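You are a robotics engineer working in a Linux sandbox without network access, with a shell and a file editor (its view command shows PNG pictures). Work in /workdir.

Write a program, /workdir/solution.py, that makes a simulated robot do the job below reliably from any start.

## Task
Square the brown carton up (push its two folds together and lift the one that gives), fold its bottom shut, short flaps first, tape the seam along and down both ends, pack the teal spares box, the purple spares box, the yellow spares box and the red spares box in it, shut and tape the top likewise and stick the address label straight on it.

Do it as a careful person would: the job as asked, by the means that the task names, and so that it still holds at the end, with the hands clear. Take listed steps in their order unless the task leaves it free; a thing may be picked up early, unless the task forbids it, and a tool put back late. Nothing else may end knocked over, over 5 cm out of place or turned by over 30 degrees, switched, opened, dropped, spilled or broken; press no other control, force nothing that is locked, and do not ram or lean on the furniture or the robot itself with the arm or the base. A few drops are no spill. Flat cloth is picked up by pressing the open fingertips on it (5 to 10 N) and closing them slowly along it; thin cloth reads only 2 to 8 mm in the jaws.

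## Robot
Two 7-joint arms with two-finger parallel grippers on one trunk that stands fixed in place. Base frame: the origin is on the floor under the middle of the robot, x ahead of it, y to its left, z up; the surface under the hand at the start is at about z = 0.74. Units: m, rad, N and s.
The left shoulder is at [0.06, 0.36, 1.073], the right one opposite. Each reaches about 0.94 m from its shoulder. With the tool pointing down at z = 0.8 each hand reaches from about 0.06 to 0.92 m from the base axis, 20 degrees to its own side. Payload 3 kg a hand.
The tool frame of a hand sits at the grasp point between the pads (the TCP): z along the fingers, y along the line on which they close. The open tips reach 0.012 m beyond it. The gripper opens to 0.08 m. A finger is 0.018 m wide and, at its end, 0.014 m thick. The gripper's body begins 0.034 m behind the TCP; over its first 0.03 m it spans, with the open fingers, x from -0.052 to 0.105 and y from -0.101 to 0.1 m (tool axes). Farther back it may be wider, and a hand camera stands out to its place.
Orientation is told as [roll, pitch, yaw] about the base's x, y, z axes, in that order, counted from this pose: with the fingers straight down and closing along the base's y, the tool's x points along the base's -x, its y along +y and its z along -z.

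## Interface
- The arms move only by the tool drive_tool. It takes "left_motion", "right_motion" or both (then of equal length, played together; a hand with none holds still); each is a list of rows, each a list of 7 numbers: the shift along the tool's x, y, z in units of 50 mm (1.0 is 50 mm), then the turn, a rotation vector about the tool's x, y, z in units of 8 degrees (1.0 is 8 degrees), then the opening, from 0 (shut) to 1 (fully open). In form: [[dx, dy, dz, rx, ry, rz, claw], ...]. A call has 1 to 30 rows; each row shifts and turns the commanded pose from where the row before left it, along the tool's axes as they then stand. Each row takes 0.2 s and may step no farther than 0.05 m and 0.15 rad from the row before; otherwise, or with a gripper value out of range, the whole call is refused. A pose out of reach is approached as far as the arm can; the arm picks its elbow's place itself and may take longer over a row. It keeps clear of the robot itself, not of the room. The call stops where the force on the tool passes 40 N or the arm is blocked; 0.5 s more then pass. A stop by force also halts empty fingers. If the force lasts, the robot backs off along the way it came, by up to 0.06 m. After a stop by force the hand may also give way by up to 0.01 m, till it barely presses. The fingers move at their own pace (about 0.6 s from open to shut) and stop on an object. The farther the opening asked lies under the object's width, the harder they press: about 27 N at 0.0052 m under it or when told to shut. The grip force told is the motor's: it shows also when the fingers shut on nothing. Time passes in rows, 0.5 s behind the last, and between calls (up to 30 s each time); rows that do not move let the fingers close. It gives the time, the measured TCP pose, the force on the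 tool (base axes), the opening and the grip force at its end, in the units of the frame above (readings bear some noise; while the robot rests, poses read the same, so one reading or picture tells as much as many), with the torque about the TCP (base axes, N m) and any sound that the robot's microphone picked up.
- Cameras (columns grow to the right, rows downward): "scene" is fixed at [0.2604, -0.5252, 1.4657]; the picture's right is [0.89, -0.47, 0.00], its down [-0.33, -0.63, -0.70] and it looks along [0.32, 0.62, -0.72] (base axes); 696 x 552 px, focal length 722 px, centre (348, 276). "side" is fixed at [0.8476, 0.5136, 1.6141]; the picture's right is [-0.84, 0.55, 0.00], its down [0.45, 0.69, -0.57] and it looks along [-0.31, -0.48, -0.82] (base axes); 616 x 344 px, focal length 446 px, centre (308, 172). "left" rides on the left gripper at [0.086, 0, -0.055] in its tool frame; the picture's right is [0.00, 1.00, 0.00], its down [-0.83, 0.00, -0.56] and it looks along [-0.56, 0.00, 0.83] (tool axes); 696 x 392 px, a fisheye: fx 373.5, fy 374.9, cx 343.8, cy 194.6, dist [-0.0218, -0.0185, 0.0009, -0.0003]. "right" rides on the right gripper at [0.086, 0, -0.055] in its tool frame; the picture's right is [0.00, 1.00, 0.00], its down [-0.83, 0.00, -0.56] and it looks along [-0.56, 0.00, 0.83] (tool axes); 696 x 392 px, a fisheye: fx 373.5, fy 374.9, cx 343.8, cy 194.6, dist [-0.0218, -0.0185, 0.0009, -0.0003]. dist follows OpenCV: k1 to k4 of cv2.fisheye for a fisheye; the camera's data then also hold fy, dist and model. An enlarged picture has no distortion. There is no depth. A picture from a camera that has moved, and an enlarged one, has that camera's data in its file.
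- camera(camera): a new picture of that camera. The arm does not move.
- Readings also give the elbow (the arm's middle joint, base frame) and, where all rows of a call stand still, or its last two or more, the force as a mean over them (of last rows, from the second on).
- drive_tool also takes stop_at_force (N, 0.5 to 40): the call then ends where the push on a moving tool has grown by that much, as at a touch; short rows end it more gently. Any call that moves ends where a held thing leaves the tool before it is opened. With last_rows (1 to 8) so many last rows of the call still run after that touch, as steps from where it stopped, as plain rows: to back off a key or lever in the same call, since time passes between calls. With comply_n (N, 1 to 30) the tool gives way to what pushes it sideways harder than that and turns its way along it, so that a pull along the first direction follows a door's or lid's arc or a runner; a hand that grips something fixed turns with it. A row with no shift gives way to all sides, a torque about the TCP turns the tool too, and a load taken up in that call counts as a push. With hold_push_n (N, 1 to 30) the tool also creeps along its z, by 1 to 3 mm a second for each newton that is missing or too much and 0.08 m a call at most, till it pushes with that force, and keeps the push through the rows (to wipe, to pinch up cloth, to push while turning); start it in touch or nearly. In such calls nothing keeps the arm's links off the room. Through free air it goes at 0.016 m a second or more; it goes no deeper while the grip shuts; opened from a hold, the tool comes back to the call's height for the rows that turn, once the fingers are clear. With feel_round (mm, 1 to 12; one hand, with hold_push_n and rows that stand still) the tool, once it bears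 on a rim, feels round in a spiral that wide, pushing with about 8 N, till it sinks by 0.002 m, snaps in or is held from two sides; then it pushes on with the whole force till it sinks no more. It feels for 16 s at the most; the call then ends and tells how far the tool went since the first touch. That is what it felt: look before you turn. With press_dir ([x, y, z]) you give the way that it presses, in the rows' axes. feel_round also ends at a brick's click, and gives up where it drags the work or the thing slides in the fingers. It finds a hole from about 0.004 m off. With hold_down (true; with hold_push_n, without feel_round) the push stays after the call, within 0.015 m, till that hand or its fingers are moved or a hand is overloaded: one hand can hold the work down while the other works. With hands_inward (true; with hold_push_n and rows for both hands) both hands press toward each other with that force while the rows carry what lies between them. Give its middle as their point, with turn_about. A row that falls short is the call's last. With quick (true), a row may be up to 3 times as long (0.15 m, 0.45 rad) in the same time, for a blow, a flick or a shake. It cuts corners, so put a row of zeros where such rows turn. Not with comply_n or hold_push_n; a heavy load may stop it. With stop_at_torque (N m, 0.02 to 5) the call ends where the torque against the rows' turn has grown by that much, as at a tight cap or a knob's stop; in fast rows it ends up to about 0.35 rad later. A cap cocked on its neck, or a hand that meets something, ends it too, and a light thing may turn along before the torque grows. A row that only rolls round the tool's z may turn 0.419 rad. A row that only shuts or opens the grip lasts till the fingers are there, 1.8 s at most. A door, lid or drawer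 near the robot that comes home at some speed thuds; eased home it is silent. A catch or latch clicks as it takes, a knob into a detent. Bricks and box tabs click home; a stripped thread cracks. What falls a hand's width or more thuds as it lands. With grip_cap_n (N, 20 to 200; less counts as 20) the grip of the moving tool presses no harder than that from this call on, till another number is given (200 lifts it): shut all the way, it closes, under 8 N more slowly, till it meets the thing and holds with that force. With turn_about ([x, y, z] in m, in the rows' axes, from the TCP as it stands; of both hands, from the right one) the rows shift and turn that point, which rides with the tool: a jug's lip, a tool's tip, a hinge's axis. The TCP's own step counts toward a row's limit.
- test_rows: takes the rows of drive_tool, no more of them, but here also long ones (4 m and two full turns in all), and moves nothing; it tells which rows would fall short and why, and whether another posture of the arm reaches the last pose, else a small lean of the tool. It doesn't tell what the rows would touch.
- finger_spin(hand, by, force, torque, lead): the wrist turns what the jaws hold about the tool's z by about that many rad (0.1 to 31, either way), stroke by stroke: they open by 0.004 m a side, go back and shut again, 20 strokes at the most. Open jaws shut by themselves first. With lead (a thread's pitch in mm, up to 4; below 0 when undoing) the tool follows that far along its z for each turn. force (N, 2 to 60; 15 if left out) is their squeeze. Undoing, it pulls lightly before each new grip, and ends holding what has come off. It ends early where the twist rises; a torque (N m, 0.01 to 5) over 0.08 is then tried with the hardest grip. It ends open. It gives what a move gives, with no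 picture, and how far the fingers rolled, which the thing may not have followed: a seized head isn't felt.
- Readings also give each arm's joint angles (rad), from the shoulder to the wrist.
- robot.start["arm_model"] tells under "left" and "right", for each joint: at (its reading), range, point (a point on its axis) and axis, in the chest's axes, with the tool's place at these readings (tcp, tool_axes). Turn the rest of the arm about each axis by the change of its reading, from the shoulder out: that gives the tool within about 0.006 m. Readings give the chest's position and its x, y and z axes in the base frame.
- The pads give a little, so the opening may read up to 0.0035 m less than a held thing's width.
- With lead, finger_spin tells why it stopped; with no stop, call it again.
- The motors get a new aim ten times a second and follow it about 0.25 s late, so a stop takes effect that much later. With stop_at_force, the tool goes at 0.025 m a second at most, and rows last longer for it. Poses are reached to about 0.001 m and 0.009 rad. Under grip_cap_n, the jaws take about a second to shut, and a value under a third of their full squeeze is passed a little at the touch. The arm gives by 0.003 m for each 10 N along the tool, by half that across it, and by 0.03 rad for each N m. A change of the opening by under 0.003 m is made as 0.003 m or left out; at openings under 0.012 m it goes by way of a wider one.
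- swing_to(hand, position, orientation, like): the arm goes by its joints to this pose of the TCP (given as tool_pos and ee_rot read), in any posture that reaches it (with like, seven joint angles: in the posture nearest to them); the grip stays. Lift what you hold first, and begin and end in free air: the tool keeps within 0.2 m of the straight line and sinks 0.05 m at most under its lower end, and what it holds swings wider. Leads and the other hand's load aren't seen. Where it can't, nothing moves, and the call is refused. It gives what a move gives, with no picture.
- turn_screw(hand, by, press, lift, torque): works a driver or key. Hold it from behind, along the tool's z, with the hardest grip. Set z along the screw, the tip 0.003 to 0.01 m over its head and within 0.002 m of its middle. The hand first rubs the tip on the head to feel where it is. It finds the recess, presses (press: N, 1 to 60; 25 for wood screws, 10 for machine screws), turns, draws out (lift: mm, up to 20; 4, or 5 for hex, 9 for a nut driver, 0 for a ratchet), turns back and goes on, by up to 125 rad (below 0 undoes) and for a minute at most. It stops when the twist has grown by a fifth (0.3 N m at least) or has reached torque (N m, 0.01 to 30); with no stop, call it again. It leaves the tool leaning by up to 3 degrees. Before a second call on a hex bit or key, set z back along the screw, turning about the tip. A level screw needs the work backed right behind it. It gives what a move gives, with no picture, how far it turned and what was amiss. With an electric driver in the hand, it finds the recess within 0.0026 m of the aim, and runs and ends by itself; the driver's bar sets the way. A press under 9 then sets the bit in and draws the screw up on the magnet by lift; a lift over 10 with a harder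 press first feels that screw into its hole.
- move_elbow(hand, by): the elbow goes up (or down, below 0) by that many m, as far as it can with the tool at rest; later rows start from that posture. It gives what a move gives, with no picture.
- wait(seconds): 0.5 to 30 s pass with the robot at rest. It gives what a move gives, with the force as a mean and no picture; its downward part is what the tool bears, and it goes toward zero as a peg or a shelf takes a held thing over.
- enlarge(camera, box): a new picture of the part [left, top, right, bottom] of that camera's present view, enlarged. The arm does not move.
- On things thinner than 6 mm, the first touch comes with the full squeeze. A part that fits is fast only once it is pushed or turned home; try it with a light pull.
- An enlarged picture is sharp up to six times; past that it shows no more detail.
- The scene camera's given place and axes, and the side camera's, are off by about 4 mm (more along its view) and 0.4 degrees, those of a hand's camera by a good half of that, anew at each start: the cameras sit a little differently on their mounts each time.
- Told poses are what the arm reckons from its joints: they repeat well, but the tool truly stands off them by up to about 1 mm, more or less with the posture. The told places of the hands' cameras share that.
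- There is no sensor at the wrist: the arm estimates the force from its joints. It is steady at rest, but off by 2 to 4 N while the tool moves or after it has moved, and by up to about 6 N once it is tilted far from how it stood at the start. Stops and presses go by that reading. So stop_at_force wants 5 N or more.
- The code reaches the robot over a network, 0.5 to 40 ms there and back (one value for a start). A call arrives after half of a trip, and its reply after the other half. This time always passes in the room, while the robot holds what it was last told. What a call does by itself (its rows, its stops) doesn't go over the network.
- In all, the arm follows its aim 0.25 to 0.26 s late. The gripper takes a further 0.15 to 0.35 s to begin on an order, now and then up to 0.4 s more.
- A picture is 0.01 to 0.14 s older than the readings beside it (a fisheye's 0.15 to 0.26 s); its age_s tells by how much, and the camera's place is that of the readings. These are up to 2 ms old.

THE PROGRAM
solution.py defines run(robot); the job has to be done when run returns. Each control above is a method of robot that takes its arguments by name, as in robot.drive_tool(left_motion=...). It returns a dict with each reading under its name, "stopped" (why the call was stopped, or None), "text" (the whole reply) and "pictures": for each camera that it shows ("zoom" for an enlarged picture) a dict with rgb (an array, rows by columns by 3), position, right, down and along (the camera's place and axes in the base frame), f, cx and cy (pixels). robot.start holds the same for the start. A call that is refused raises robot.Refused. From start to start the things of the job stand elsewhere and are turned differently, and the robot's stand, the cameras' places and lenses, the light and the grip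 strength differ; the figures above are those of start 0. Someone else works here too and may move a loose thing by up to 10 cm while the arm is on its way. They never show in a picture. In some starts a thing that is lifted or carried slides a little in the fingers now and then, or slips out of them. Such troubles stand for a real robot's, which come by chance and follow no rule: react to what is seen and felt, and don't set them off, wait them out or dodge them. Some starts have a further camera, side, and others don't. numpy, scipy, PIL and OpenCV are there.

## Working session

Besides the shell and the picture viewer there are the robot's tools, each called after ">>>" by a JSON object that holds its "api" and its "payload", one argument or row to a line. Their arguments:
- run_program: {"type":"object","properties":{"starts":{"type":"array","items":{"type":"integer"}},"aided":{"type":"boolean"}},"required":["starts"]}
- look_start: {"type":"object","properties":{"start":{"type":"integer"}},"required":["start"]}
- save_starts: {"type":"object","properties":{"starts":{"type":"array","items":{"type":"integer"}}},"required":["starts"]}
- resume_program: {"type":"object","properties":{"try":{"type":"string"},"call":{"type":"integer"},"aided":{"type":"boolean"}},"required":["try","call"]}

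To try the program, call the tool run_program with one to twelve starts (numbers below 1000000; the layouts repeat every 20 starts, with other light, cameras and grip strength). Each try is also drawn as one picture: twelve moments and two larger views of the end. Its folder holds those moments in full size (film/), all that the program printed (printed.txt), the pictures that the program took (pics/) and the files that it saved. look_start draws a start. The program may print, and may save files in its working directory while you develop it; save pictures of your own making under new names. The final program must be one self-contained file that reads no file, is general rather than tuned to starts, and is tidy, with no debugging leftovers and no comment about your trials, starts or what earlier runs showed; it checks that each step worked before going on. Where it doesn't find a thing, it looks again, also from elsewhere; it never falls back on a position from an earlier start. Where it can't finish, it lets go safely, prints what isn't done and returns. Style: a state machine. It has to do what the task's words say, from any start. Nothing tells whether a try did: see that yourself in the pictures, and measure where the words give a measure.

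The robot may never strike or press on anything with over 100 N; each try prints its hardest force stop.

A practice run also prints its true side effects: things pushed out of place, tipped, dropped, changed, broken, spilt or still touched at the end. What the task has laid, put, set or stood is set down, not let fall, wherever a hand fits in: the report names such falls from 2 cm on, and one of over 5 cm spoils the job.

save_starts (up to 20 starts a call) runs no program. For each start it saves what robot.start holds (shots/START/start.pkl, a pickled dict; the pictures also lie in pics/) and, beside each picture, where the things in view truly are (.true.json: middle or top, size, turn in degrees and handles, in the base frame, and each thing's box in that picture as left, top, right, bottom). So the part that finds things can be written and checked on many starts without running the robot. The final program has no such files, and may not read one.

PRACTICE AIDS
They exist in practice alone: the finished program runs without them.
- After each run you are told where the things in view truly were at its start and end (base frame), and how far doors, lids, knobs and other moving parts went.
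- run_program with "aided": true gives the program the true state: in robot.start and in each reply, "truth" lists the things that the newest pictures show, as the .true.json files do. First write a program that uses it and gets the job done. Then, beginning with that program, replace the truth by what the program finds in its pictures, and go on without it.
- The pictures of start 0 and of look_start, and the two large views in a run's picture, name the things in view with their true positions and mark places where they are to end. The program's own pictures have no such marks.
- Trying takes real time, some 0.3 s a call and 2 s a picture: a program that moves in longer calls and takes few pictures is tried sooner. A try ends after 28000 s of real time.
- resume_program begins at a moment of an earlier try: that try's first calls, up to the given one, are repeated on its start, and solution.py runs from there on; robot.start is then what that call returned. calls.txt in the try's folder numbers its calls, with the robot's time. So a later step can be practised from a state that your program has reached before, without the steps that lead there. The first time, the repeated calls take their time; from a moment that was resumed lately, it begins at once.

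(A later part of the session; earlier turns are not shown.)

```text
truly, at the end (base frame, m): brown carton middle [0.494, -0.02, 0.792], turned 28.0 degrees; teal spares box middle [0.553, -0.123, 0.763], turned -151.0 degrees; purple spares box middle [0.515, -0.056, 0.764], turned -152.0 degrees; yellow spares box middle [0.551, -0.121, 0.799], turned -151.0 degrees; red spares box middle [0.516, -0.056, 0.798], turned 28.0 degrees; address label middle [0.522, -0.053, 0.845], turned -62.0 degrees; brown carton back top flap middle [0.554, -0.127, 0.843], turned to 90.1 degrees (shut 90.0, open 0.0); brown carton left top flap middle [0.47, -0.125, 0.837], turned to 93.2 degrees (shut 90.0, open 0.0); red tape gun middle [0.58, -0.315, 0.769], turned 19.0 degrees; brown carton back wall middle [0.573, -0.163, 0.792], turned to 91.1 degrees (shut 90.0, open 0.0); brown carton front top flap middle [0.513, -0.056, 0.843], turned to 90.4 degrees (shut 90.0, open 0.0); brown carton left wall middle [0.435, -0.144, 0.792], turned to 88.9 degrees (shut 90.0, open 0.0); brown carton right top flap middle [0.596, -0.059, 0.837], turned to 93.4 degrees (shut 90.0, open 0.0); label feeder middle [0.723, 0.414, 0.777], turned -102.0 degrees; brown carton back bottom flap middle [0.554, -0.127, 0.742], turned to 90.0 degrees (shut 90.0, open 0.0); brown carton left bottom flap middle [0.47, -0.125, 0.747], turned to 92.6 degrees (shut 90.0, open 0.0)
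truly, parts that move: brown carton back top flap turns from 90 (shut) to 0 (open) degrees: 0 at the start, -36.3 to 90.5 on the way, 90.1 at the end; brown carton back wall turns from 90 (shut) to 0 (open) degrees: 178 at the start, 45 to 178 on the way, 91.1 at the end; brown carton back bottom flap turns from 90 (shut) to 0 (open) degrees: 0 at the start, -28.9 to 90.5 on the way, 90 at the end; brown carton front top flap turns from 90 (shut) to 0 (open) degrees: 0 at the start, -36 to 90.4 on the way, 90.4 at the end; brown carton left top flap turns from 90 (shut) to 0 (open) degrees: 0 at the start, 0 to 153 on the way, 93.2 at the end; brown carton left wall turns from 90 (shut) to 0 (open) degrees: 2 at the start, 2 to 135 on the way, 88.9 at the end; brown carton front bottom flap turns from 90 (shut) to 0 (open) degrees: 0 at the start, -27.1 to 90.6 on the way, 90 at the end; brown carton left bottom flap turns from 90 (shut) to 0 (open) degrees: 0 at the start, 0 to 157.7 on the way, 92.6 at the end
clear: the fingers met something on the way down

start 89: the program ran to its end; ended at 1132 s after 524 calls; force stops 0; side effects: none; picture: runs/117_start89/film.png
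truly, at the start (base frame, m): brown carton middle [0.483, -0.061, 0.742], turned -90.0 degrees; teal spares box middle [0.356, 0.342, 0.76], turned -24.0 degrees; brown carton inside top [0.439, -0.061, 0.823], turned -90.0 degrees; purple spares box middle [0.37, 0.115, 0.761], turned -103.0 degrees; yellow spares box middle [0.443, 0.244, 0.756], turned 66.0 degrees; red spares box middle [0.545, 0.331, 0.752], turned 161.0 degrees; address label middle [0.556, 0.165, 0.815], turned -78.0 degrees; brown carton back top flap middle [0.574, -0.222, 0.751], turned to 0.0 degrees (shut 90.0, open 0.0); brown carton back wall middle [0.482, -0.221, 0.751], turned to 178.0 degrees (shut 90.0, open 0.0); label feeder middle [0.582, 0.171, 0.777], turned -78.0 degrees; brown carton right top flap middle [0.57, -0.252, 0.745], turned to -0.0 degrees (shut 90.0, open 0.0); brown carton right wall middle [0.482, -0.251, 0.745], turned to 2.0 degrees (shut 90.0, open 0.0); brown carton front top flap middle [0.575, -0.062, 0.742], turned to 0.0 degrees (shut 90.0, open 0.0); brown carton left top flap middle [0.571, -0.032, 0.748], turned to 0.0 degrees (shut 90.0, open 0.0); brown carton left wall middle [0.484, -0.031, 0.748], turned to 2.0 degrees (shut 90.0, open 0.0); brown carton back bottom flap middle [0.391, -0.221, 0.751], turned to 0.0 degrees (shut 90.0, open 0.0)
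truly, at the end (base frame, m): brown carton middle [0.44, -0.081, 0.792], turned 28.0 degrees; teal spares box middle [0.496, -0.183, 0.763], turned -152.0 degrees; brown carton inside top [0.478, -0.153, 0.748], turned 28.0 degrees; purple spares box middle [0.462, -0.118, 0.764], turned 28.0 degrees; yellow spares box middle [0.496, -0.185, 0.799], turned 28.0 degrees; red spares box middle [0.46, -0.116, 0.798], turned 28.0 degrees; address label middle [0.46, -0.118, 0.845], turned -62.0 degrees; brown carton back top flap middle [0.502, -0.187, 0.843], turned to 90.0 degrees (shut 90.0, open 0.0); red tape gun middle [0.545, -0.451, 0.769], turned 14.0 degrees; brown carton back wall middle [0.521, -0.223, 0.792], turned to 91.8 degrees (shut 90.0, open 0.0); brown carton left top flap middle [0.417, -0.184, 0.839], turned to 90.0 degrees (shut 90.0, open 0.0); label feeder middle [0.582, 0.171, 0.777], turned -78.0 degrees; brown carton right top flap middle [0.544, -0.12, 0.837], turned to 93.2 degrees (shut 90.0, open 0.0); brown carton front top flap middle [0.459, -0.117, 0.843], turned to 90.3 degrees (shut 90.0, open 0.0); brown carton left wall middle [0.381, -0.205, 0.792], turned to 88.2 degrees (shut 90.0, open 0.0); brown carton back bottom flap middle [0.502, -0.187, 0.742], turned to 90.0 degrees (shut 90.0, open 0.0)
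truly, parts that move: brown carton back top flap turns from 90 (shut) to 0 (open) degrees: 0 at the start, -35.9 to 90.3 on the way, 90 at the end; brown carton back wall turns from 90 (shut) to 0 (open) degrees: 178 at the start, 45 to 178 on the way, 91.8 at the end; brown carton right top flap turns from 90 (shut) to 0 (open) degrees: -0 at the start, -0 to 153.1 on the way, 93.2 at the end; brown carton right wall turns from 90 (shut) to 0 (open) degrees: 2 at the start, 2 to 135 on the way, 88.2 at the end; brown carton front top flap turns from 90 (shut) to 0 (open) degrees: 0 at the start, -34.7 to 90.3 on the way, 90.3 at the end; brown carton left top flap turns from 90 (shut) to 0 (open) degrees: 0 at the start, 0 to 147.5 on the way, 90 at the end; brown carton left wall turns from 90 (shut) to 0 (open) degrees: 2 at the start, 2 to 135 on the way, 88.2 at the end; brown carton back bottom flap turns from 90 (shut) to 0 (open) degrees: 0 at the start, -28.2 to 90.4 on the way, 90 at the end
```

```bash
cd /workdir; cp solution.py dev/good_117.py; rm -rf dev/src_117; cp -r src dev/src_117; cat dev/fin.py; cd dev; python3 fin.py 117 80 81 82 83 84 85 86 87 88 89; ls ../runs/117_start86; cat ../runs/117_start86/printed.txt
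```

```text
"""rectified views from the program's own pictures of a self-contained run: fin.py run start..."""
from w import *
import json,os
def view(f):
    j={k:np.array(v) if isinstance(v,list) else v for k,v in json.load(open(f)).items()}; j['rgb']=cv2.imread(f[:-4]+'png')[...,::-1].copy(); return j
def proj(p,P):
    q=(P-p['position'])@np.array([p['right'],p['down'],p['along']]).T; r=np.hypot(q[...,0],q[...,1]); a=np.arctan2(r,q[...,2]); a=a*np.polyval([*p['dist'][::-1],1],a*a)
    return q[...,:2]*(a/r)[...,None]*(p['f'],p['fy'])+(p['cx'],p['cy'])
def rect(p,o,a,b,w,h,k=1100):
    g=np.stack(np.meshgrid(np.arange(round(2*w*k))/k-w,np.arange(round(2*h*k))/k-h),-1)
    im=sample(p['rgb'],proj(p,o+g[...,:1]*a+g[...,1:]*b))[...,::-1]; return cv2.convertScaleAbs(im,alpha=min(2.5,140/im.mean()))
def aim(p,d,tilt):
    yaw=np.degrees(np.arctan2(-p['right'][0],p['right'][1])); return p['position']+d*rz(yaw)@vec(sin(tilt),0,-cos(tilt)),yaw
z35=(viewpoint(vec(0,0,0),.3,0,35).R@vec(-sin(CAMERA_TILT),0,cos(CAMERA_TILT)))[2]
rows=[]
for st in sys.argv[2:]:
    fs=sorted(glob.glob(rundir(sys.argv[1],st)+'/pics/*.json'),key=lambda f:int(os.path.basename(f).split('_')[0])); fs=[f for f in fs if f.endswith(('left.json','right.json'))]
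    J=[json.load(open(f)) for f in fs]; row=[]
    for i in range(len(fs)-1):
        if 'left' in fs[i] and 'right' in fs[i+1] and all(abs(j['along'][2]-z35)<.012 and j['position'][2]<1.2 for j in J[i:i+2]):
            L,R=view(fs[i]),view(fs[i+1]); (a,ya),(b,yb)=aim(L,.3,35),aim(R,.3,35); c=(a+b)/2
            if abs(np.linalg.norm(a-b)-.2)>.02: continue
            top=Frame(c[0],c[1],np.degrees(np.arctan2(*(a-b)[1::-1])),c[2]+.02); X,Y=top.R[:,0],top.R[:,1]; w=HALF_LENGTH+SKIN
            t1,t2=rect(R,top(-.06),X,-Y,.06,.05),rect(L,top(.06),X,-Y,.06,.05)
            im=np.hstack([rect(R,top(-w,0,-.035),-Y,-UP,.04,.05),t1,t2,rect(L,top(w,0,-.035),Y,-UP,.04,.05)]); cv2.putText(im,f'{st}:{os.path.basename(fs[i])[:3]}',(2,12),0,.45,(255,255,255)); row.append(im)
    P=view(fs[-1]); c,yaw=aim(P,.3,10); f=Frame(c[0],c[1],yaw,c[2]); lab=rect(P,f(),f.R[:,0],-f.R[:,1],.13,.1,550)
    while len(row)<2: row.append(np.zeros((110,440,3),np.uint8))
    for k in range(0,len(row),2): rows.append(np.hstack([row[k],row[min(k+1,len(row)-1)],lab]))
save(rows,1)
calls.txt
film
film.png
pics
printed.txt
solution.py
pack: the left hand did not get hold of the thing
tape: the tape does not stick to the far wall
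tape: the tape does not stick to the far wall
```

View /workdir/v/m.png

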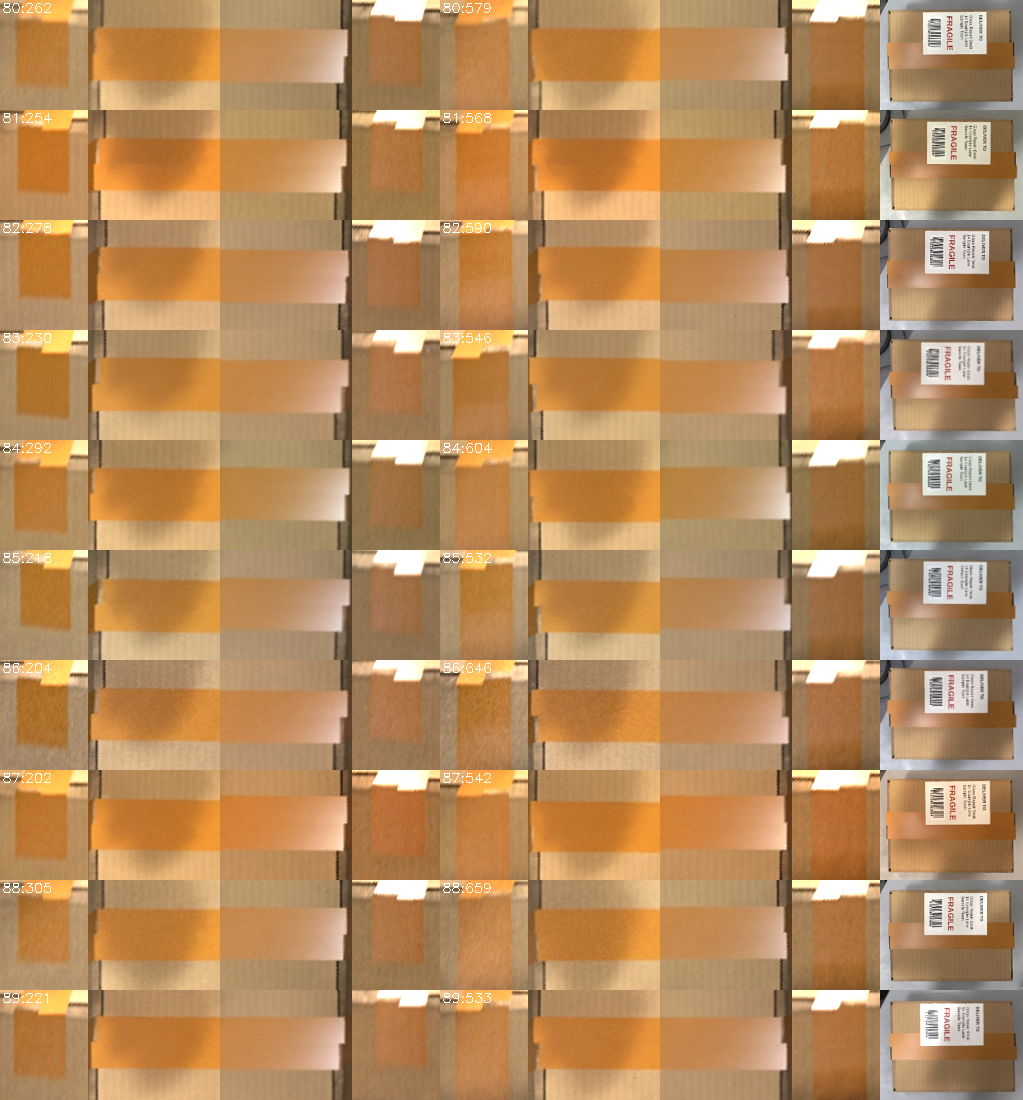

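View /workdir/runs/117_start86/film.png

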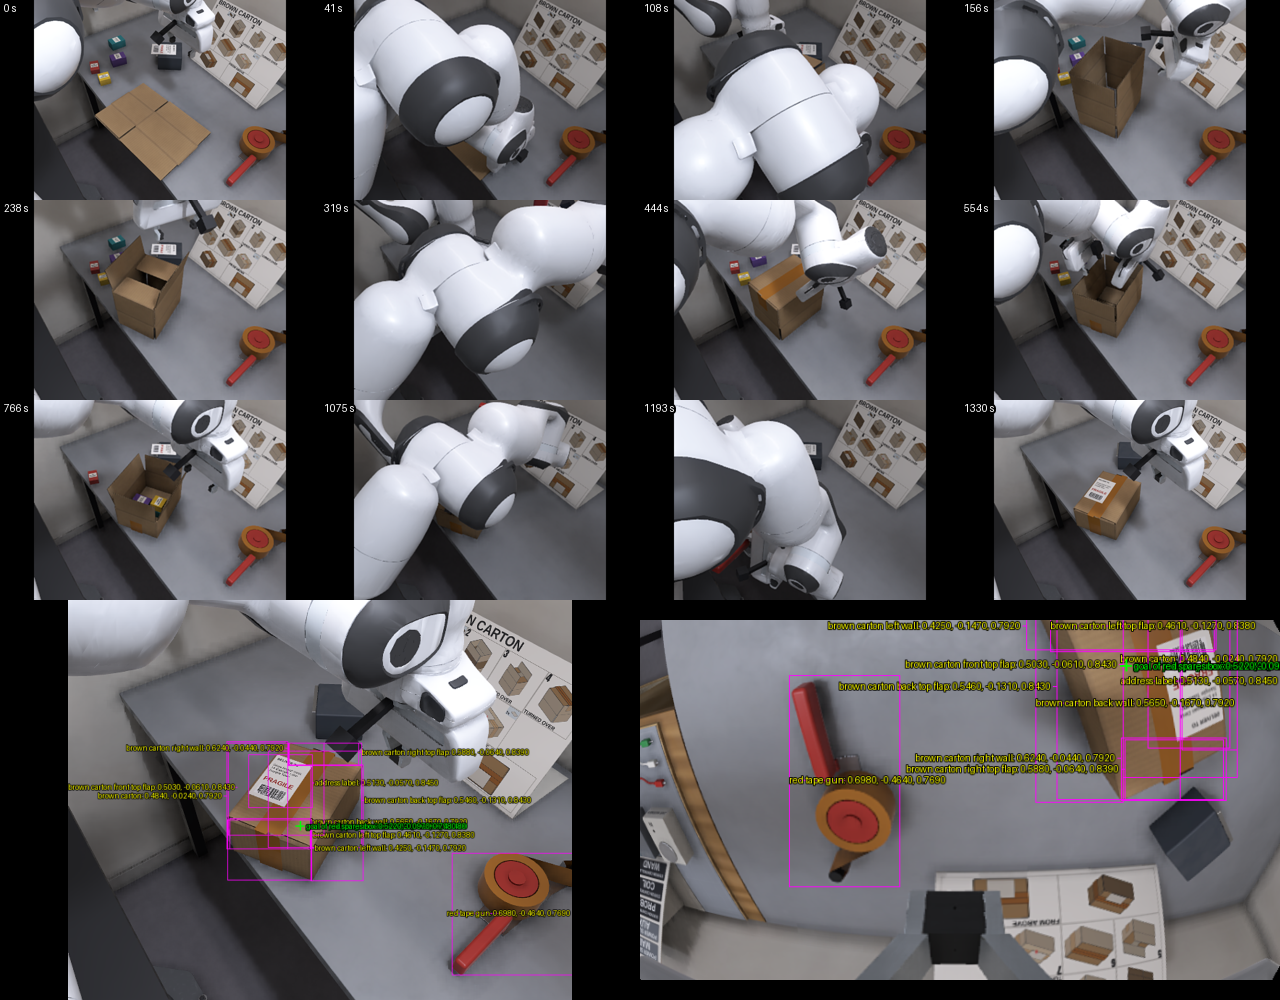

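```bash
cd /workdir/runs; head -5 117_start86/calls.txt | cut -c1-250; grep -n -i "stopped\|rip\|snap\|thud" 117_start86/calls.txt | cut -c1-200 | head -40; ls 117_start86/pics | wc -l; ls 117_start86/pics | head
```

```text
1 2.8 s drive_tool
2 2.8 s camera
3 2.8 s camera
4 5.1 s drive_tool
5 5.1 s camera
362
000_left.json
000_left.png
000_right.json
000_right.png
000_scene.json
000_scene.png
000_side.json
000_side.png
002_left.json
002_left.png
```

```bash
cd /workdir; cat src/p4_poses.py
```

```text
# ------------------------------------------------------------ room for a hand

ROOM = 0.006                            # the least gap between a hand and a thing
HAND_BODY = np.concatenate([
    lattice((-0.022, 0, 0.022), np.linspace(-0.101, 0.101, 21), [-0.034]),
    lattice((-0.022, 0, 0.022), np.linspace(-0.101, 0.101, 11), (-0.07, -0.105)),
    lattice((-0.052, -0.038, 0.035), np.linspace(-0.03, 0.03, 7), (-0.036, -0.07, -0.105)),
    lattice(np.linspace(0.05, 0.11, 6), (-0.015, 0, 0.015), (-0.043, -0.081)),
    *[level(circle(vec(0, 0), 0.048, 10), z) for z in (-0.13, -0.16, -0.19, -0.22, -0.25)]])
ARM_UNDERSIDE = np.concatenate([level(circle(vec(0, 0), 0.09, 8), -0.02),
                                level(circle(vec(0, 0), 0.05, 8), -0.065)])


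def hand_points(goals):
    """Points on a hand's surface at each of these goals."""
    clouds = []
    for p, R, grip in goals:
        fingers = [(x, s * (grip * OPENING / 2 + y), z) for x in (-0.009, 0.009) for s in (1, -1)
                   for y, z in ((0, TIP), (0.014, TIP), (0.018, -0.008), (0.026, -0.025))]
        clouds.append(np.concatenate([HAND_BODY, fingers]) @ R.T + p)
    return np.concatenate(clouds)


def body_points(thing):
    """Points that fill a thing's lower part."""
    return thing.frame.to_base(np.concatenate([
        lattice(np.linspace(x0, x1, int((x1 - x0) / 0.02) + 2),
                np.linspace(y0, y1, int((y1 - y0) / 0.02) + 2), [0.005, min(height, 0.08)])
        for x0, x1, y0, y1, height in thing.blocks]))


def clearance(points, things):
    """The least distance from the points to the things; below 0 inside one."""
    least = 1.0
    for thing in things:
        x, y, z = thing.frame.to_local(points).T.copy()
        for x0, x1, y0, y1, height in thing.blocks:
            outside = np.array([np.maximum(x0 - x, x - x1), np.maximum(y0 - y, y - y1), z - height])
            depth = outside.max(axis=0).min()
            if depth < least:
                distance = np.linalg.norm(np.maximum(outside, 0), axis=0).min()
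                least = min(least, depth if depth < 0 else distance)
    return least


def swept(pairs):
    return hand_points([goal for pair in pairs for goal in pair])


# --------------------------------------------------------- poses of the hands

FINGER_EDGE = vec(0.009, 0.0, TIP)      # the fingertips' edge on the camera's side
OTHER_EDGE = vec(-0.009, 0.0, TIP)
OVERBEND = 135                          # the creases give only when bent well past square
LYING_CORNER = 0.09                     # where the squared carton's left wall comes to stand
PACKING_TILT = 6


def pair(goal_of, *args):
    """The goals of both hands; goal_of takes +1 for the left one, -1 for the right."""
    return goal_of(1, *args), goal_of(-1, *args)


def leaning(s, lean, twist):
    """Tool axes leaning out to side s; twist 90 has the camera inside, -90 outside."""
    return rx(-s * lean) @ rz(s * twist) @ DOWN


def on_fold(s, flat, angle, roll, corner, sink):
    """Fingertips on a fold, with the walls opened to angle and the long one raised by roll."""
    own, other = (roll, angle - roll) if s > 0 else (angle - roll, roll)
    length, under = (0.22, 0.002) if s > 0 else (0.16, 0.007 + sink)
    squeeze = np.interp(angle, [2, 8, 20, 40, 70], [0.013, 0.011, 0.004, 0.002, 0.001])
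    R = flat.R @ leaning(s, np.clip(other - 28, 0, 52), -s * 90)
    y = corner + s * (length * cos(own) + 2 * SKIN * sin(max(own, other)) - squeeze)
    z = 2 * SKIN * max(cos(own), cos(other)) + length * sin(own)
    edge = OTHER_EDGE if s > 0 else FINGER_EDGE
    return Goal(flat(0, y, z) - R @ (edge - under * UP), R, 0.6)


def squaring_approach(flat):
    def beside(s, gap, height):
        goal = on_fold(s, flat, 2, 0, -0.03, 0)
        return goal._replace(p=goal.p + flat.R @ vec(0, s * (0.013 + gap), height))
    return [pair(beside, *place) for place in ((0.008, 0.12), (0.008, 0.03), (0.004, 0.0))]


def squaring_arc(flat, angles):
    return [pair(on_fold, flat, angle, np.interp(angle, [16, 60, 180], [0, 30, 90]),
                 np.interp(angle, [40, 70, 130], [-0.03, -0.005, LYING_CORNER]),
                 np.interp(angle, [60, OVERBEND], [0, 0.003])) for angle in angles]


def squaring_lay_down(flat):
    pairs = []
    for u in np.linspace(0, 1, 26)[1:]:
        angle = np.interp(u, [0, 0.4, 1], [OVERBEND, 108, 93])
        short = np.interp(u, [0, 0.4, 1], [OVERBEND / 2, 45, 12])
        pairs.append(pair(on_fold, flat, angle, angle - short, LYING_CORNER, 0.003))
    return pairs


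def squaring_release(flat):
    left, right = squaring_lay_down(flat)[-1]
    return [(left._replace(p=flat(0, y, z) - left.R @ OTHER_EDGE),
             right._replace(p=right.p + flat.R @ vec(0, -away, up)))
            for y, z, away, up in ((0.082, 0.2225, 0.04, 0.0), (0.1, 0.226, 0.04, 0.01),
                                   (0.11, 0.25, 0.04, 0.08))]


def squaring_sweep(flat):
    pairs = (squaring_approach(flat) + squaring_arc(flat, np.linspace(2, OVERBEND, 14))
             + squaring_lay_down(flat)[::4] + squaring_release(flat))
    return swept(pairs)


def over_side(s, carton):
    """Halfway between fingers down and a hold on the carton's side."""
    return Goal(carton.frame(0, s * 0.17, carton.middle + 0.2),
                carton.frame.R @ leaning(s, 30, 60), 1.0)


def on_side(s, top, gap, above=0.0):
    """Fingertips from above on a long wall, a little under its upper edge."""
    R = top.R @ leaning(s, 33, -90)
    tips = top(0, s * (HALF_WIDTH + SKIN + gap), above - 0.03)
    return Goal(tips - R @ OTHER_EDGE, R, 1.0)


class Turn:
    """A quarter turn of the carton between both hands, near side up."""

    def __init__(self, grip, swing, slope=12.0, late=0.0):
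        self.grip = grip                # the fingertips' x and z from the walls' middle
        self.swing, self.slope = swing, slope
        self.late = late                # the share of the turn that keeps the first yaw

    def hold(self, s, middle, yaw, turned, gap, swing=None):
        axes = rz(yaw) @ ry(turned)
        R = axes @ ry(self.swing if swing is None else swing) @ leaning(s, 90 - self.slope, 90)
        tips = middle + axes @ vec(self.grip[0], s * (HALF_WIDTH + SKIN + gap), self.grip[1])
        return Goal(tips - R @ FINGER_EDGE, R, 1.0)

    def at(self, carton, turned, gap, above=0.0, swing=None):
        middle = carton.frame(z=carton.middle + above)
        return pair(self.hold, middle, carton.frame.yaw, turned, gap, swing)

    def carry(self, start, end, gap):
        pairs = []
        for u in np.linspace(0, 1, 19):
            middle = start.frame() + u * (end.frame() - start.frame())
            middle[2] += 0.012 + end.middle * sin(90 * u) + start.middle * cos(90 * u)
            yaw = np.interp(u, [self.late, 1], [start.frame.yaw, end.frame.yaw])
            pairs.append(pair(self.hold, middle, yaw, 90 * u, gap))
        return pairs

    def sweep(self, start, end):
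        """Points of all the room that the hands and the carton need."""
        pairs = [self.at(start, 0, 0.025), *self.carry(start, end, 0)[::3], self.at(end, 90, 0.025)]
        return np.concatenate([swept(pairs), body_points(start), body_points(end)])


STAND_UP = Turn((-0.005, 0.025), -50)
LAY_DOWN = Turn((-0.045, 0.0), -35)
SET_UPRIGHT = Turn((-0.035, 0.045), -90, slope=15, late=0.6)


def on_flap(hinge, out, angle, radius, R, face, gap, grip):
    """Fingertips on a flap folded in by angle; face +1 is its outer face, -1 its inner."""
    along = UP * cos(angle) - out * sin(angle)
    normal = face * (out * cos(angle) + UP * sin(angle))
    stand = 0.009 * abs(normal @ R[:, 0]) + (0.014 + grip * OPENING / 2) * abs(normal @ R[:, 1])
    return Goal(hinge + radius * along + (SKIN + stand + gap) * normal - TIP * R[:, 2], R, grip)


def on_short_flap(s, top, angle, gap=0.0, above=0.0):
    R = top.R @ (ry(4) @ rz(-123) if s > 0 else ry(-10) @ rz(57)) @ DOWN
    radius = np.interp(angle, [0, 90, 130, 160], [0.06, 0.05, 0.04, 0.036])
    return on_flap(top(s * HALF_LENGTH, 0, above - SHORT_DROP), top.R @ vec(s, 0, 0),
                   angle, radius, R, 1, gap, 0.0)


def on_long_flap(s, top, angle, gap=0.0, above=0.0):
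    R = top.R @ leaning(s, np.interp(angle, [0, 90], [35, 28]), -90)
    radius = np.interp(angle, [-20, 0, 90], [0.065, 0.058, 0.05])
    return on_flap(top(0, s * HALF_WIDTH, above), top.R @ vec(0, s, 0),
                   angle, radius, R, 1, gap, 1.0)


def in_long_flap(s, top, angle, gap=0.0, above=0.0):
    return on_flap(top(0, s * HALF_WIDTH, above), top.R @ vec(0, s, 0),
                   angle, 0.06, top.R @ leaning(s, 15, -90), -1, gap, 1.0)


def grip_depth(box, packing):
    """The tall boxes go in first and are taken at the top, as the hand cannot go deeper."""
    return 0.002 if packing and box.size[2] > 0.035 else 0.007


def box_grasps(box, packing):
    """Goals that hold a box; for packing, across its width and off its middle."""
    for quarter in range(4):
        yaw = box.frame.yaw + 90 * quarter
        length, width = box.size[quarter % 2], box.size[1 - quarter % 2]
        too_wide = width > (length if packing else 0.071)
        if too_wide or abs(wrap(yaw - easy_yaw('left', box.frame()))) > 155:
            continue
        spare = length / 2 - 0.01
        if packing:
            choices = [(PACKING_TILT, min(spare, 0.054 - length / 2))]
        elif box.on_end:
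            choices = [(40, 0), (30, 0)]
        else:
            choices = product((0, -20, 20, 40), (0, 0.7 * spare, -0.7 * spare))
        for tilt, back in choices:
            place = box.frame(z=box.size[2] - grip_depth(box, packing)) - back * rz(yaw)[:, 0]
            yield Goal(place, rz(yaw) @ ry(tilt) @ DOWN, min(1.0, (width + 0.018) / OPENING))


def carried(goal, before, after):
    """The goal that holds a thing at its new place as goal held it at the old."""
    turn = after.frame.R @ before.frame.R.T
    return Goal(after.frame() + turn @ (goal.p - before.frame()), turn @ goal.R, goal.grip)


def laid_flat(box, grasp):
    """The box as it is put down, and the hold on it then.

    One that stands on its end is tipped forward, and swivels flat as it meets the table.
    """
    if not box.on_end:
        return box, grasp
    yaw = twist('left', grasp)
    height, width, length = abs(rz(box.frame.yaw - yaw)) @ box.size
    lying = Box(box.colour, np.round((length, width, height), 3)).at(*box.values[:2], yaw)
    place = lying.frame(grip_depth(box, False) - length / 2, 0, max(height / 2, 0.02))
    return lying, Goal(place, rz(yaw) @ ry(-20) @ DOWN, grasp.grip)


def box_presses(box, shift):
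    """Goals that press the shut fingertips on a box's top, far back so that it does not tip."""
    behind = -np.sign(np.round(box.frame.R.T @ shift, 3)) * (box.size / 2 - 0.004)
    for tilt, yaw in product((0, -25, 25, -45), (0, 45, -45, 90, -90)):
        R = rz(yaw) @ ry(tilt) @ DOWN
        tips = box.frame(*behind[:2], box.size[2] - 0.002 + 0.009 * sin(abs(tilt)))
        yield Goal(tips - TIP * R[:, 2], R, 0.0)


def flat_places(flat):
    """Places for the flat carton at which both wrists can square it, the nearest first."""
    yaw = np.clip(flat.yaw, -4, 12)
    shifts = sorted(product((0, -0.03, 0.03), np.arange(0, -0.15, -0.01)), key=np.linalg.norm)
    return [Frame(*(flat.origin[:2] + shift), yaw) for shift in shifts]


def on_flat(s, flat):
    """Fingertips pressed on one half of the flat carton."""
    R = flat.R @ leaning(s, 10, -90)
    return Goal(flat(0, s * 0.085, 0.003) - R @ FINGER_EDGE, R, 0.5)


def within_reach(box):
    return 0.43 < box.values[0] < 0.78 and box.values[1] > 0


def arm_points(goals, hand='left'):
    """Points on a hand and on the underside of its wrist at each of these goals."""
    clouds = [hand_points(goals)]
    for goal in goals:
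        joint, axis = backed(goal, 0.21).p, goal.R[:, 2]
        inward = vec(0.2, SIDE[hand] * 0.33, 1.3) - joint
        inward -= (inward @ axis) * axis
        for distance in (0.02, 0.09, 0.16):
            clouds.append(joint + distance * inward / np.linalg.norm(inward) + ARM_UNDERSIDE)
    return np.concatenate(clouds)


def best_grasp(box, packing, obstacles, least=0.004):
    """The grasp that keeps best clear of the obstacles, or None."""
    best, best_score = None, -np.inf
    for goal in box_grasps(box, packing):
        if any(apart(goal, failed) < 0.015 for failed in box.failed_grasps):
            continue
        points = arm_points([backed(goal, distance) for distance in (0, 0.03, 0.07, 0.13)])
        lifted = body_points(box) + UP * 0.005 - 0.045 * goal.R[:, 2]
        room = min(clearance(points, obstacles), clearance(lifted, obstacles) + 0.004)
        height = points[:, 2].min() - TABLE
        score = (min(room, height + 0.006, 0.015) - 0.004 * np.hypot(*goal.R[:2, 2])
                 - 0.1 * np.linalg.norm((goal.p - box.frame())[:2])
                 - 0.00002 * abs(twist('left', goal) + 60)
                 - 0.3 * strain('left', backed(goal, 0.09)))
        if room > least and height > 0.004 and score > best_score:
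            best, best_score = goal, score
    return best


Move = namedtuple('Move', 'box moved drag')     # drag: the fingertips' way, or None to lift it


class Room:
    """Plans how to get the boxes off the points that the work needs, and fit to be packed."""

    def __init__(self, points, carton, upright, fixed):
        self.points, self.carton, self.upright, self.fixed = points, carton, upright, fixed

    def faults(self, boxes, moved=None):
        """For each box: 2 if it is in the way, 1 if it could not be packed in its turn."""
        return [2 if clearance(self.points, [box]) < (2 * ROOM if box is moved else ROOM / 2)
                else int(box.on_end
                         or not best_grasp(box, True, [self.upright, *self.fixed, *boxes[k + 1:]],
                                           0.008 if box is moved else 0.004))
                for k, box in enumerate(boxes)]

    def lifts(self, box, obstacles):
        grasp = best_grasp(box, False, obstacles)
        if grasp is None:
            return
        lying, hold = laid_flat(box, grasp)
        twists = (-90,) if hold.R[2, 0] < -0.1 else (0, -90)    # the wrist cannot lean back at 0
        spots = sorted(product(np.arange(0.45, 0.73, 0.03), np.arange(0.14, 0.58, 0.03), twists),
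                       key=lambda spot: np.hypot(*(spot[:2] - box.values[:2])) - spot[2] / 3000)
        for x, y, yaw in spots:
            moved = lying.at(x, y, yaw + lying.frame.yaw - twist('left', hold))
            if (clearance(body_points(moved), obstacles) > 0.02
                    and clearance(self.points, [moved]) > 2 * ROOM
                    and clearance(arm_points([carried(hold, lying, moved)]), obstacles) > ROOM):
                yield Move(box, moved, None)

    def drags(self, box, obstacles):
        least = min(clearance(body_points(box), obstacles) - 0.001, ROOM)
        headings = 0, 180, 45, -45, 135, -135, 90, -90
        for distance, heading in product((0.035, 0.06, 0.09), headings):
            shift = box.frame.R @ rz(heading) @ vec(distance, 0, 0)
            moved = box.at(*(box.values[:2] + shift[:2]), box.frame.yaw)
            way = np.concatenate([body_points(box) + u * shift for u in (0.1, 0.3, 0.6)])
            if (clearance(way, obstacles) > least and within_reach(moved)
                    and clearance(body_points(moved), obstacles) > 0.015):
                for start in box_presses(box, shift):
                    drag = [start, carried(start, box, moved)]
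                    if clearance(arm_points([backed(start, 0.05), *drag]), obstacles) > ROOM:
                        yield Move(box, moved, drag)
                        break

    def moves(self, boxes, which, most=None):
        """The ways to move one of which, each with the boxes as they stand after it."""
        for kind, box in product((self.lifts, self.drags), which):
            others = [other for other in boxes if other is not box]
            for move in islice(kind(box, [self.carton, *self.fixed, *others]), most):
                yield move, [move.moved if other is box else other for other in boxes]

    def next_move(self, boxes):
        """A move that lessens the faults, alone or with one more; None if there is none."""
        faults = dict(zip(boxes, self.faults(boxes)))
        total, worst_first = sum(faults.values()), sorted(boxes, key=faults.get, reverse=True)
        for move, after in self.moves(boxes, worst_first if total else []):
            if sum(self.faults(after, move.moved)) < total:
                return move
        for move, after in self.moves(boxes, worst_first if total else [], most=5):
            awkward = [box for box, fault in zip(after, self.faults(after)) if fault]
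            if any(sum(self.faults(last, second.moved)) < total
                   for second, last in self.moves(after, awkward, most=10)):
                return move
        return None


GUN_HEIGHT = 1.15                       # of the TCP: the hanging gun clears the carton
GUN_STATION = Frame(0.62, -0.39, -63)   # where it hangs between table and carton, far from any edge
FREE_SPOT = GUN_STATION(0.08)           # where a hand has room round a fallen gun
BUTT_TILT = 25


def on_handle(gun, ahead=0.0, above=0.0, grip=0.7):
    return Goal(gun.frame(*(HANDLE + (ahead, 0, above))), gun.frame.R @ DOWN, grip)


def tipped(gun, u):
    """The goal that holds the gun on its way from lying (u = 0) to hanging at its station (1)."""
    frame = between(gun.frame.moved(*HANDLE), GUN_STATION, u)
    R = frame.R @ ry(90 * u)
    nose = TABLE + np.interp(u, [0.55, 0.8], [0.002, 0.017])
    return Goal(at_height(frame(), nose + (R @ (HANDLE - NOSE))[2]), R @ DOWN, 0.0)


def lifting(thing, grasp):
    """The way off the table. The gun leaves it hanging, or it would turn in the fingers."""
    if isinstance(thing, Gun):
        return [tipped(thing, u) for u in np.linspace(0, 1, 10)]
    return [backed(grasp, distance)._replace(grip=0.0) for distance in (0.0, 0.025, 0.06)]


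def butt_arc(nose, pitches, tilts, spin):
    """Goals that hold the handle's end while the gun swings about its nose, which is a Frame."""
    butt = (BUTT - NOSE) * (1, 0, 1)
    return [Goal(nose(*ry(pitch) @ butt), nose.R @ ry(-tilt) @ rz(spin) @ DOWN, 0.0)
            for pitch, tilt in zip(pitches, tilts)]


def righting(gun, place, tilt, spin):
    """The goals that hang a fallen gun by its handle's end and lay it at its place, right side up.

    It swivels between the fingers, so it can be lowered onto either of its sides.
    """
    grasp = Goal(gun.point(BUTT), gun.frame.R @ ry(-tilt) @ rz(spin) @ DOWN, 0.7)
    nose = Frame(*gun.point(vec(NOSE[0], *BUTT[1:]))[:2], gun.frame.yaw)
    up = butt_arc(nose, np.linspace(max(gun.pitch, 0), 72, 9), np.linspace(tilt, BUTT_TILT, 9),
                  spin)
    nose = place.frame.moved(NOSE[0], BUTT[1])
    down = butt_arc(nose, np.linspace(84, 0, 13), np.linspace(BUTT_TILT, 0, 13),
                    spin + 180 * (gun.side[2] < 0))
    nearer = nose.R[:, 0] * max(nose.origin[0] - 0.72, 0)
    down = [goal._replace(p=goal.p - nearer * min(3 - k / 4, 1)) for k, goal in enumerate(down)]
    a, b = (goal._replace(p=at_height(goal.p, down[0].p[2] + 0.015)) for goal in (up[-1], down[0]))
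    midway = rz((twist('right', a) + twist('right', b)) / 2) @ DOWN
    return [grasp, *up[1:], a, Goal((a.p + b.p) / 2, midway, 0.0), b, *down]


def toppling(gun, place, tilt, spin):
    """The goals that take a gun on its edge by the roll, and lean it over at its place."""
    R = ry(-tilt) @ rz(spin) @ DOWN
    grasp = backed(Goal(gun.point(ROLL), gun.frame.R @ R, 1.0), 0.038)
    hull = (gun.frame.to_base(gun.placed(gun.hull)) - grasp.p) @ grasp.R
    lean = -np.sign(wrap(gun.values[4]))

    def hovering(p, axes, gap):
        return Goal(at_height(p, TABLE + gap - (hull @ axes[2]).min()), axes, 0.0)
    spot = place.frame(*ROLL)
    last = [hovering(spot, place.frame.R @ rx(lean * angle) @ R, 0.01 - angle / 6000)
            for angle in range(0, 49, 12)]
    middle = GUN_STATION(0.04)
    midway = rz((twist('right', grasp) + twist('right', last[0])) / 2) @ DOWN
    return [grasp, *(hovering(*pose, 0.01) for pose in
                     (grasp[:2], (middle, grasp.R), (middle, midway))), *last]


def freeing(gun, yaw):
    """The goals that press the fingertips on a fallen gun's roll and draw it off the carton."""
    R = rz(yaw) @ leaning(-1, 20, -90)
    top = gun.point(ROLL) + (0.054 if gun.on_edge else 0.028 / abs(gun.side[2])) * UP
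    end = at_height(FREE_SPOT, top[2] if gun.on_edge else TABLE + 0.057)
    return [Goal(p + z * UP - R @ FINGER_EDGE, R, 0.0)
            for p, z in ((top, 0.01), (top, -0.006), (end, -0.006))]


def gun_at(top, x, z, slant, y=0.0):
    """The goal that puts the held gun's roller over the seam; slant 0 has the gun hanging."""
    ahead, up = top.R @ vec(sin(slant), 0, -cos(slant)), top.R @ vec(cos(slant), 0, sin(slant))
    arm = ROLLER - HANDLE
    return Goal(top(x, y, z) - arm[0] * ahead - arm[1] * up,
                np.stack([-ahead, up, -np.cross(ahead, up)], 1), 0.0)


def on_seam(top, above):
    """The left hand's fingertips on both long flaps."""
    return Goal(top(-0.03, 0, TIP + above), top.R @ ry(-10) @ DOWN, 0.7)


def beside_seam(top, above):
    """The left hand's fingertips on the left flap, with the hand leaning clear of the gun."""
    R = top.R @ leaning(1, 34, -90)
    return Goal(top(0, 0.067, above) - R @ FINGER_EDGE, R, 1.0)


def gun_points(goal):
    """Points of the hand and of the gun in it."""
    outline = np.concatenate([level(circle(ROLL, 0.055), z) for z in (0, 0.058)])
    return np.concatenate([hand_points([goal]), (outline - HANDLE) @ (goal.R @ DOWN).T + goal.p])


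def pinching(yaw, steep):
    """Tool axes that point along yaw, steep below level, and close over and under."""
    return rz(yaw) @ ry(steep - 90) @ rz(-90) @ DOWN


def label_pinch(label):
    """The way onto the label's free end: the lower finger slips under it and lifts it."""
    R = pinching(label.frame.yaw, 60)
    end, ahead = label.frame(-LABEL_LENGTH / 2, 0, FEEDER_HEIGHT), label.frame.R[:, 0]
    under = end + 0.004 * ahead - 0.011 * UP + 0.022 * (ahead * sin(60) + UP * cos(60))
    under = under - TIP * R[:, 2]
    places = (under - 0.006 * ahead - 0.05 * R[:, 2], under - 0.006 * ahead, under,
              end + 0.042 * ahead - 0.034 * R[:, 2] + 0.003 * UP)
    return [Goal(place, R, 0.55) for place in places]
```

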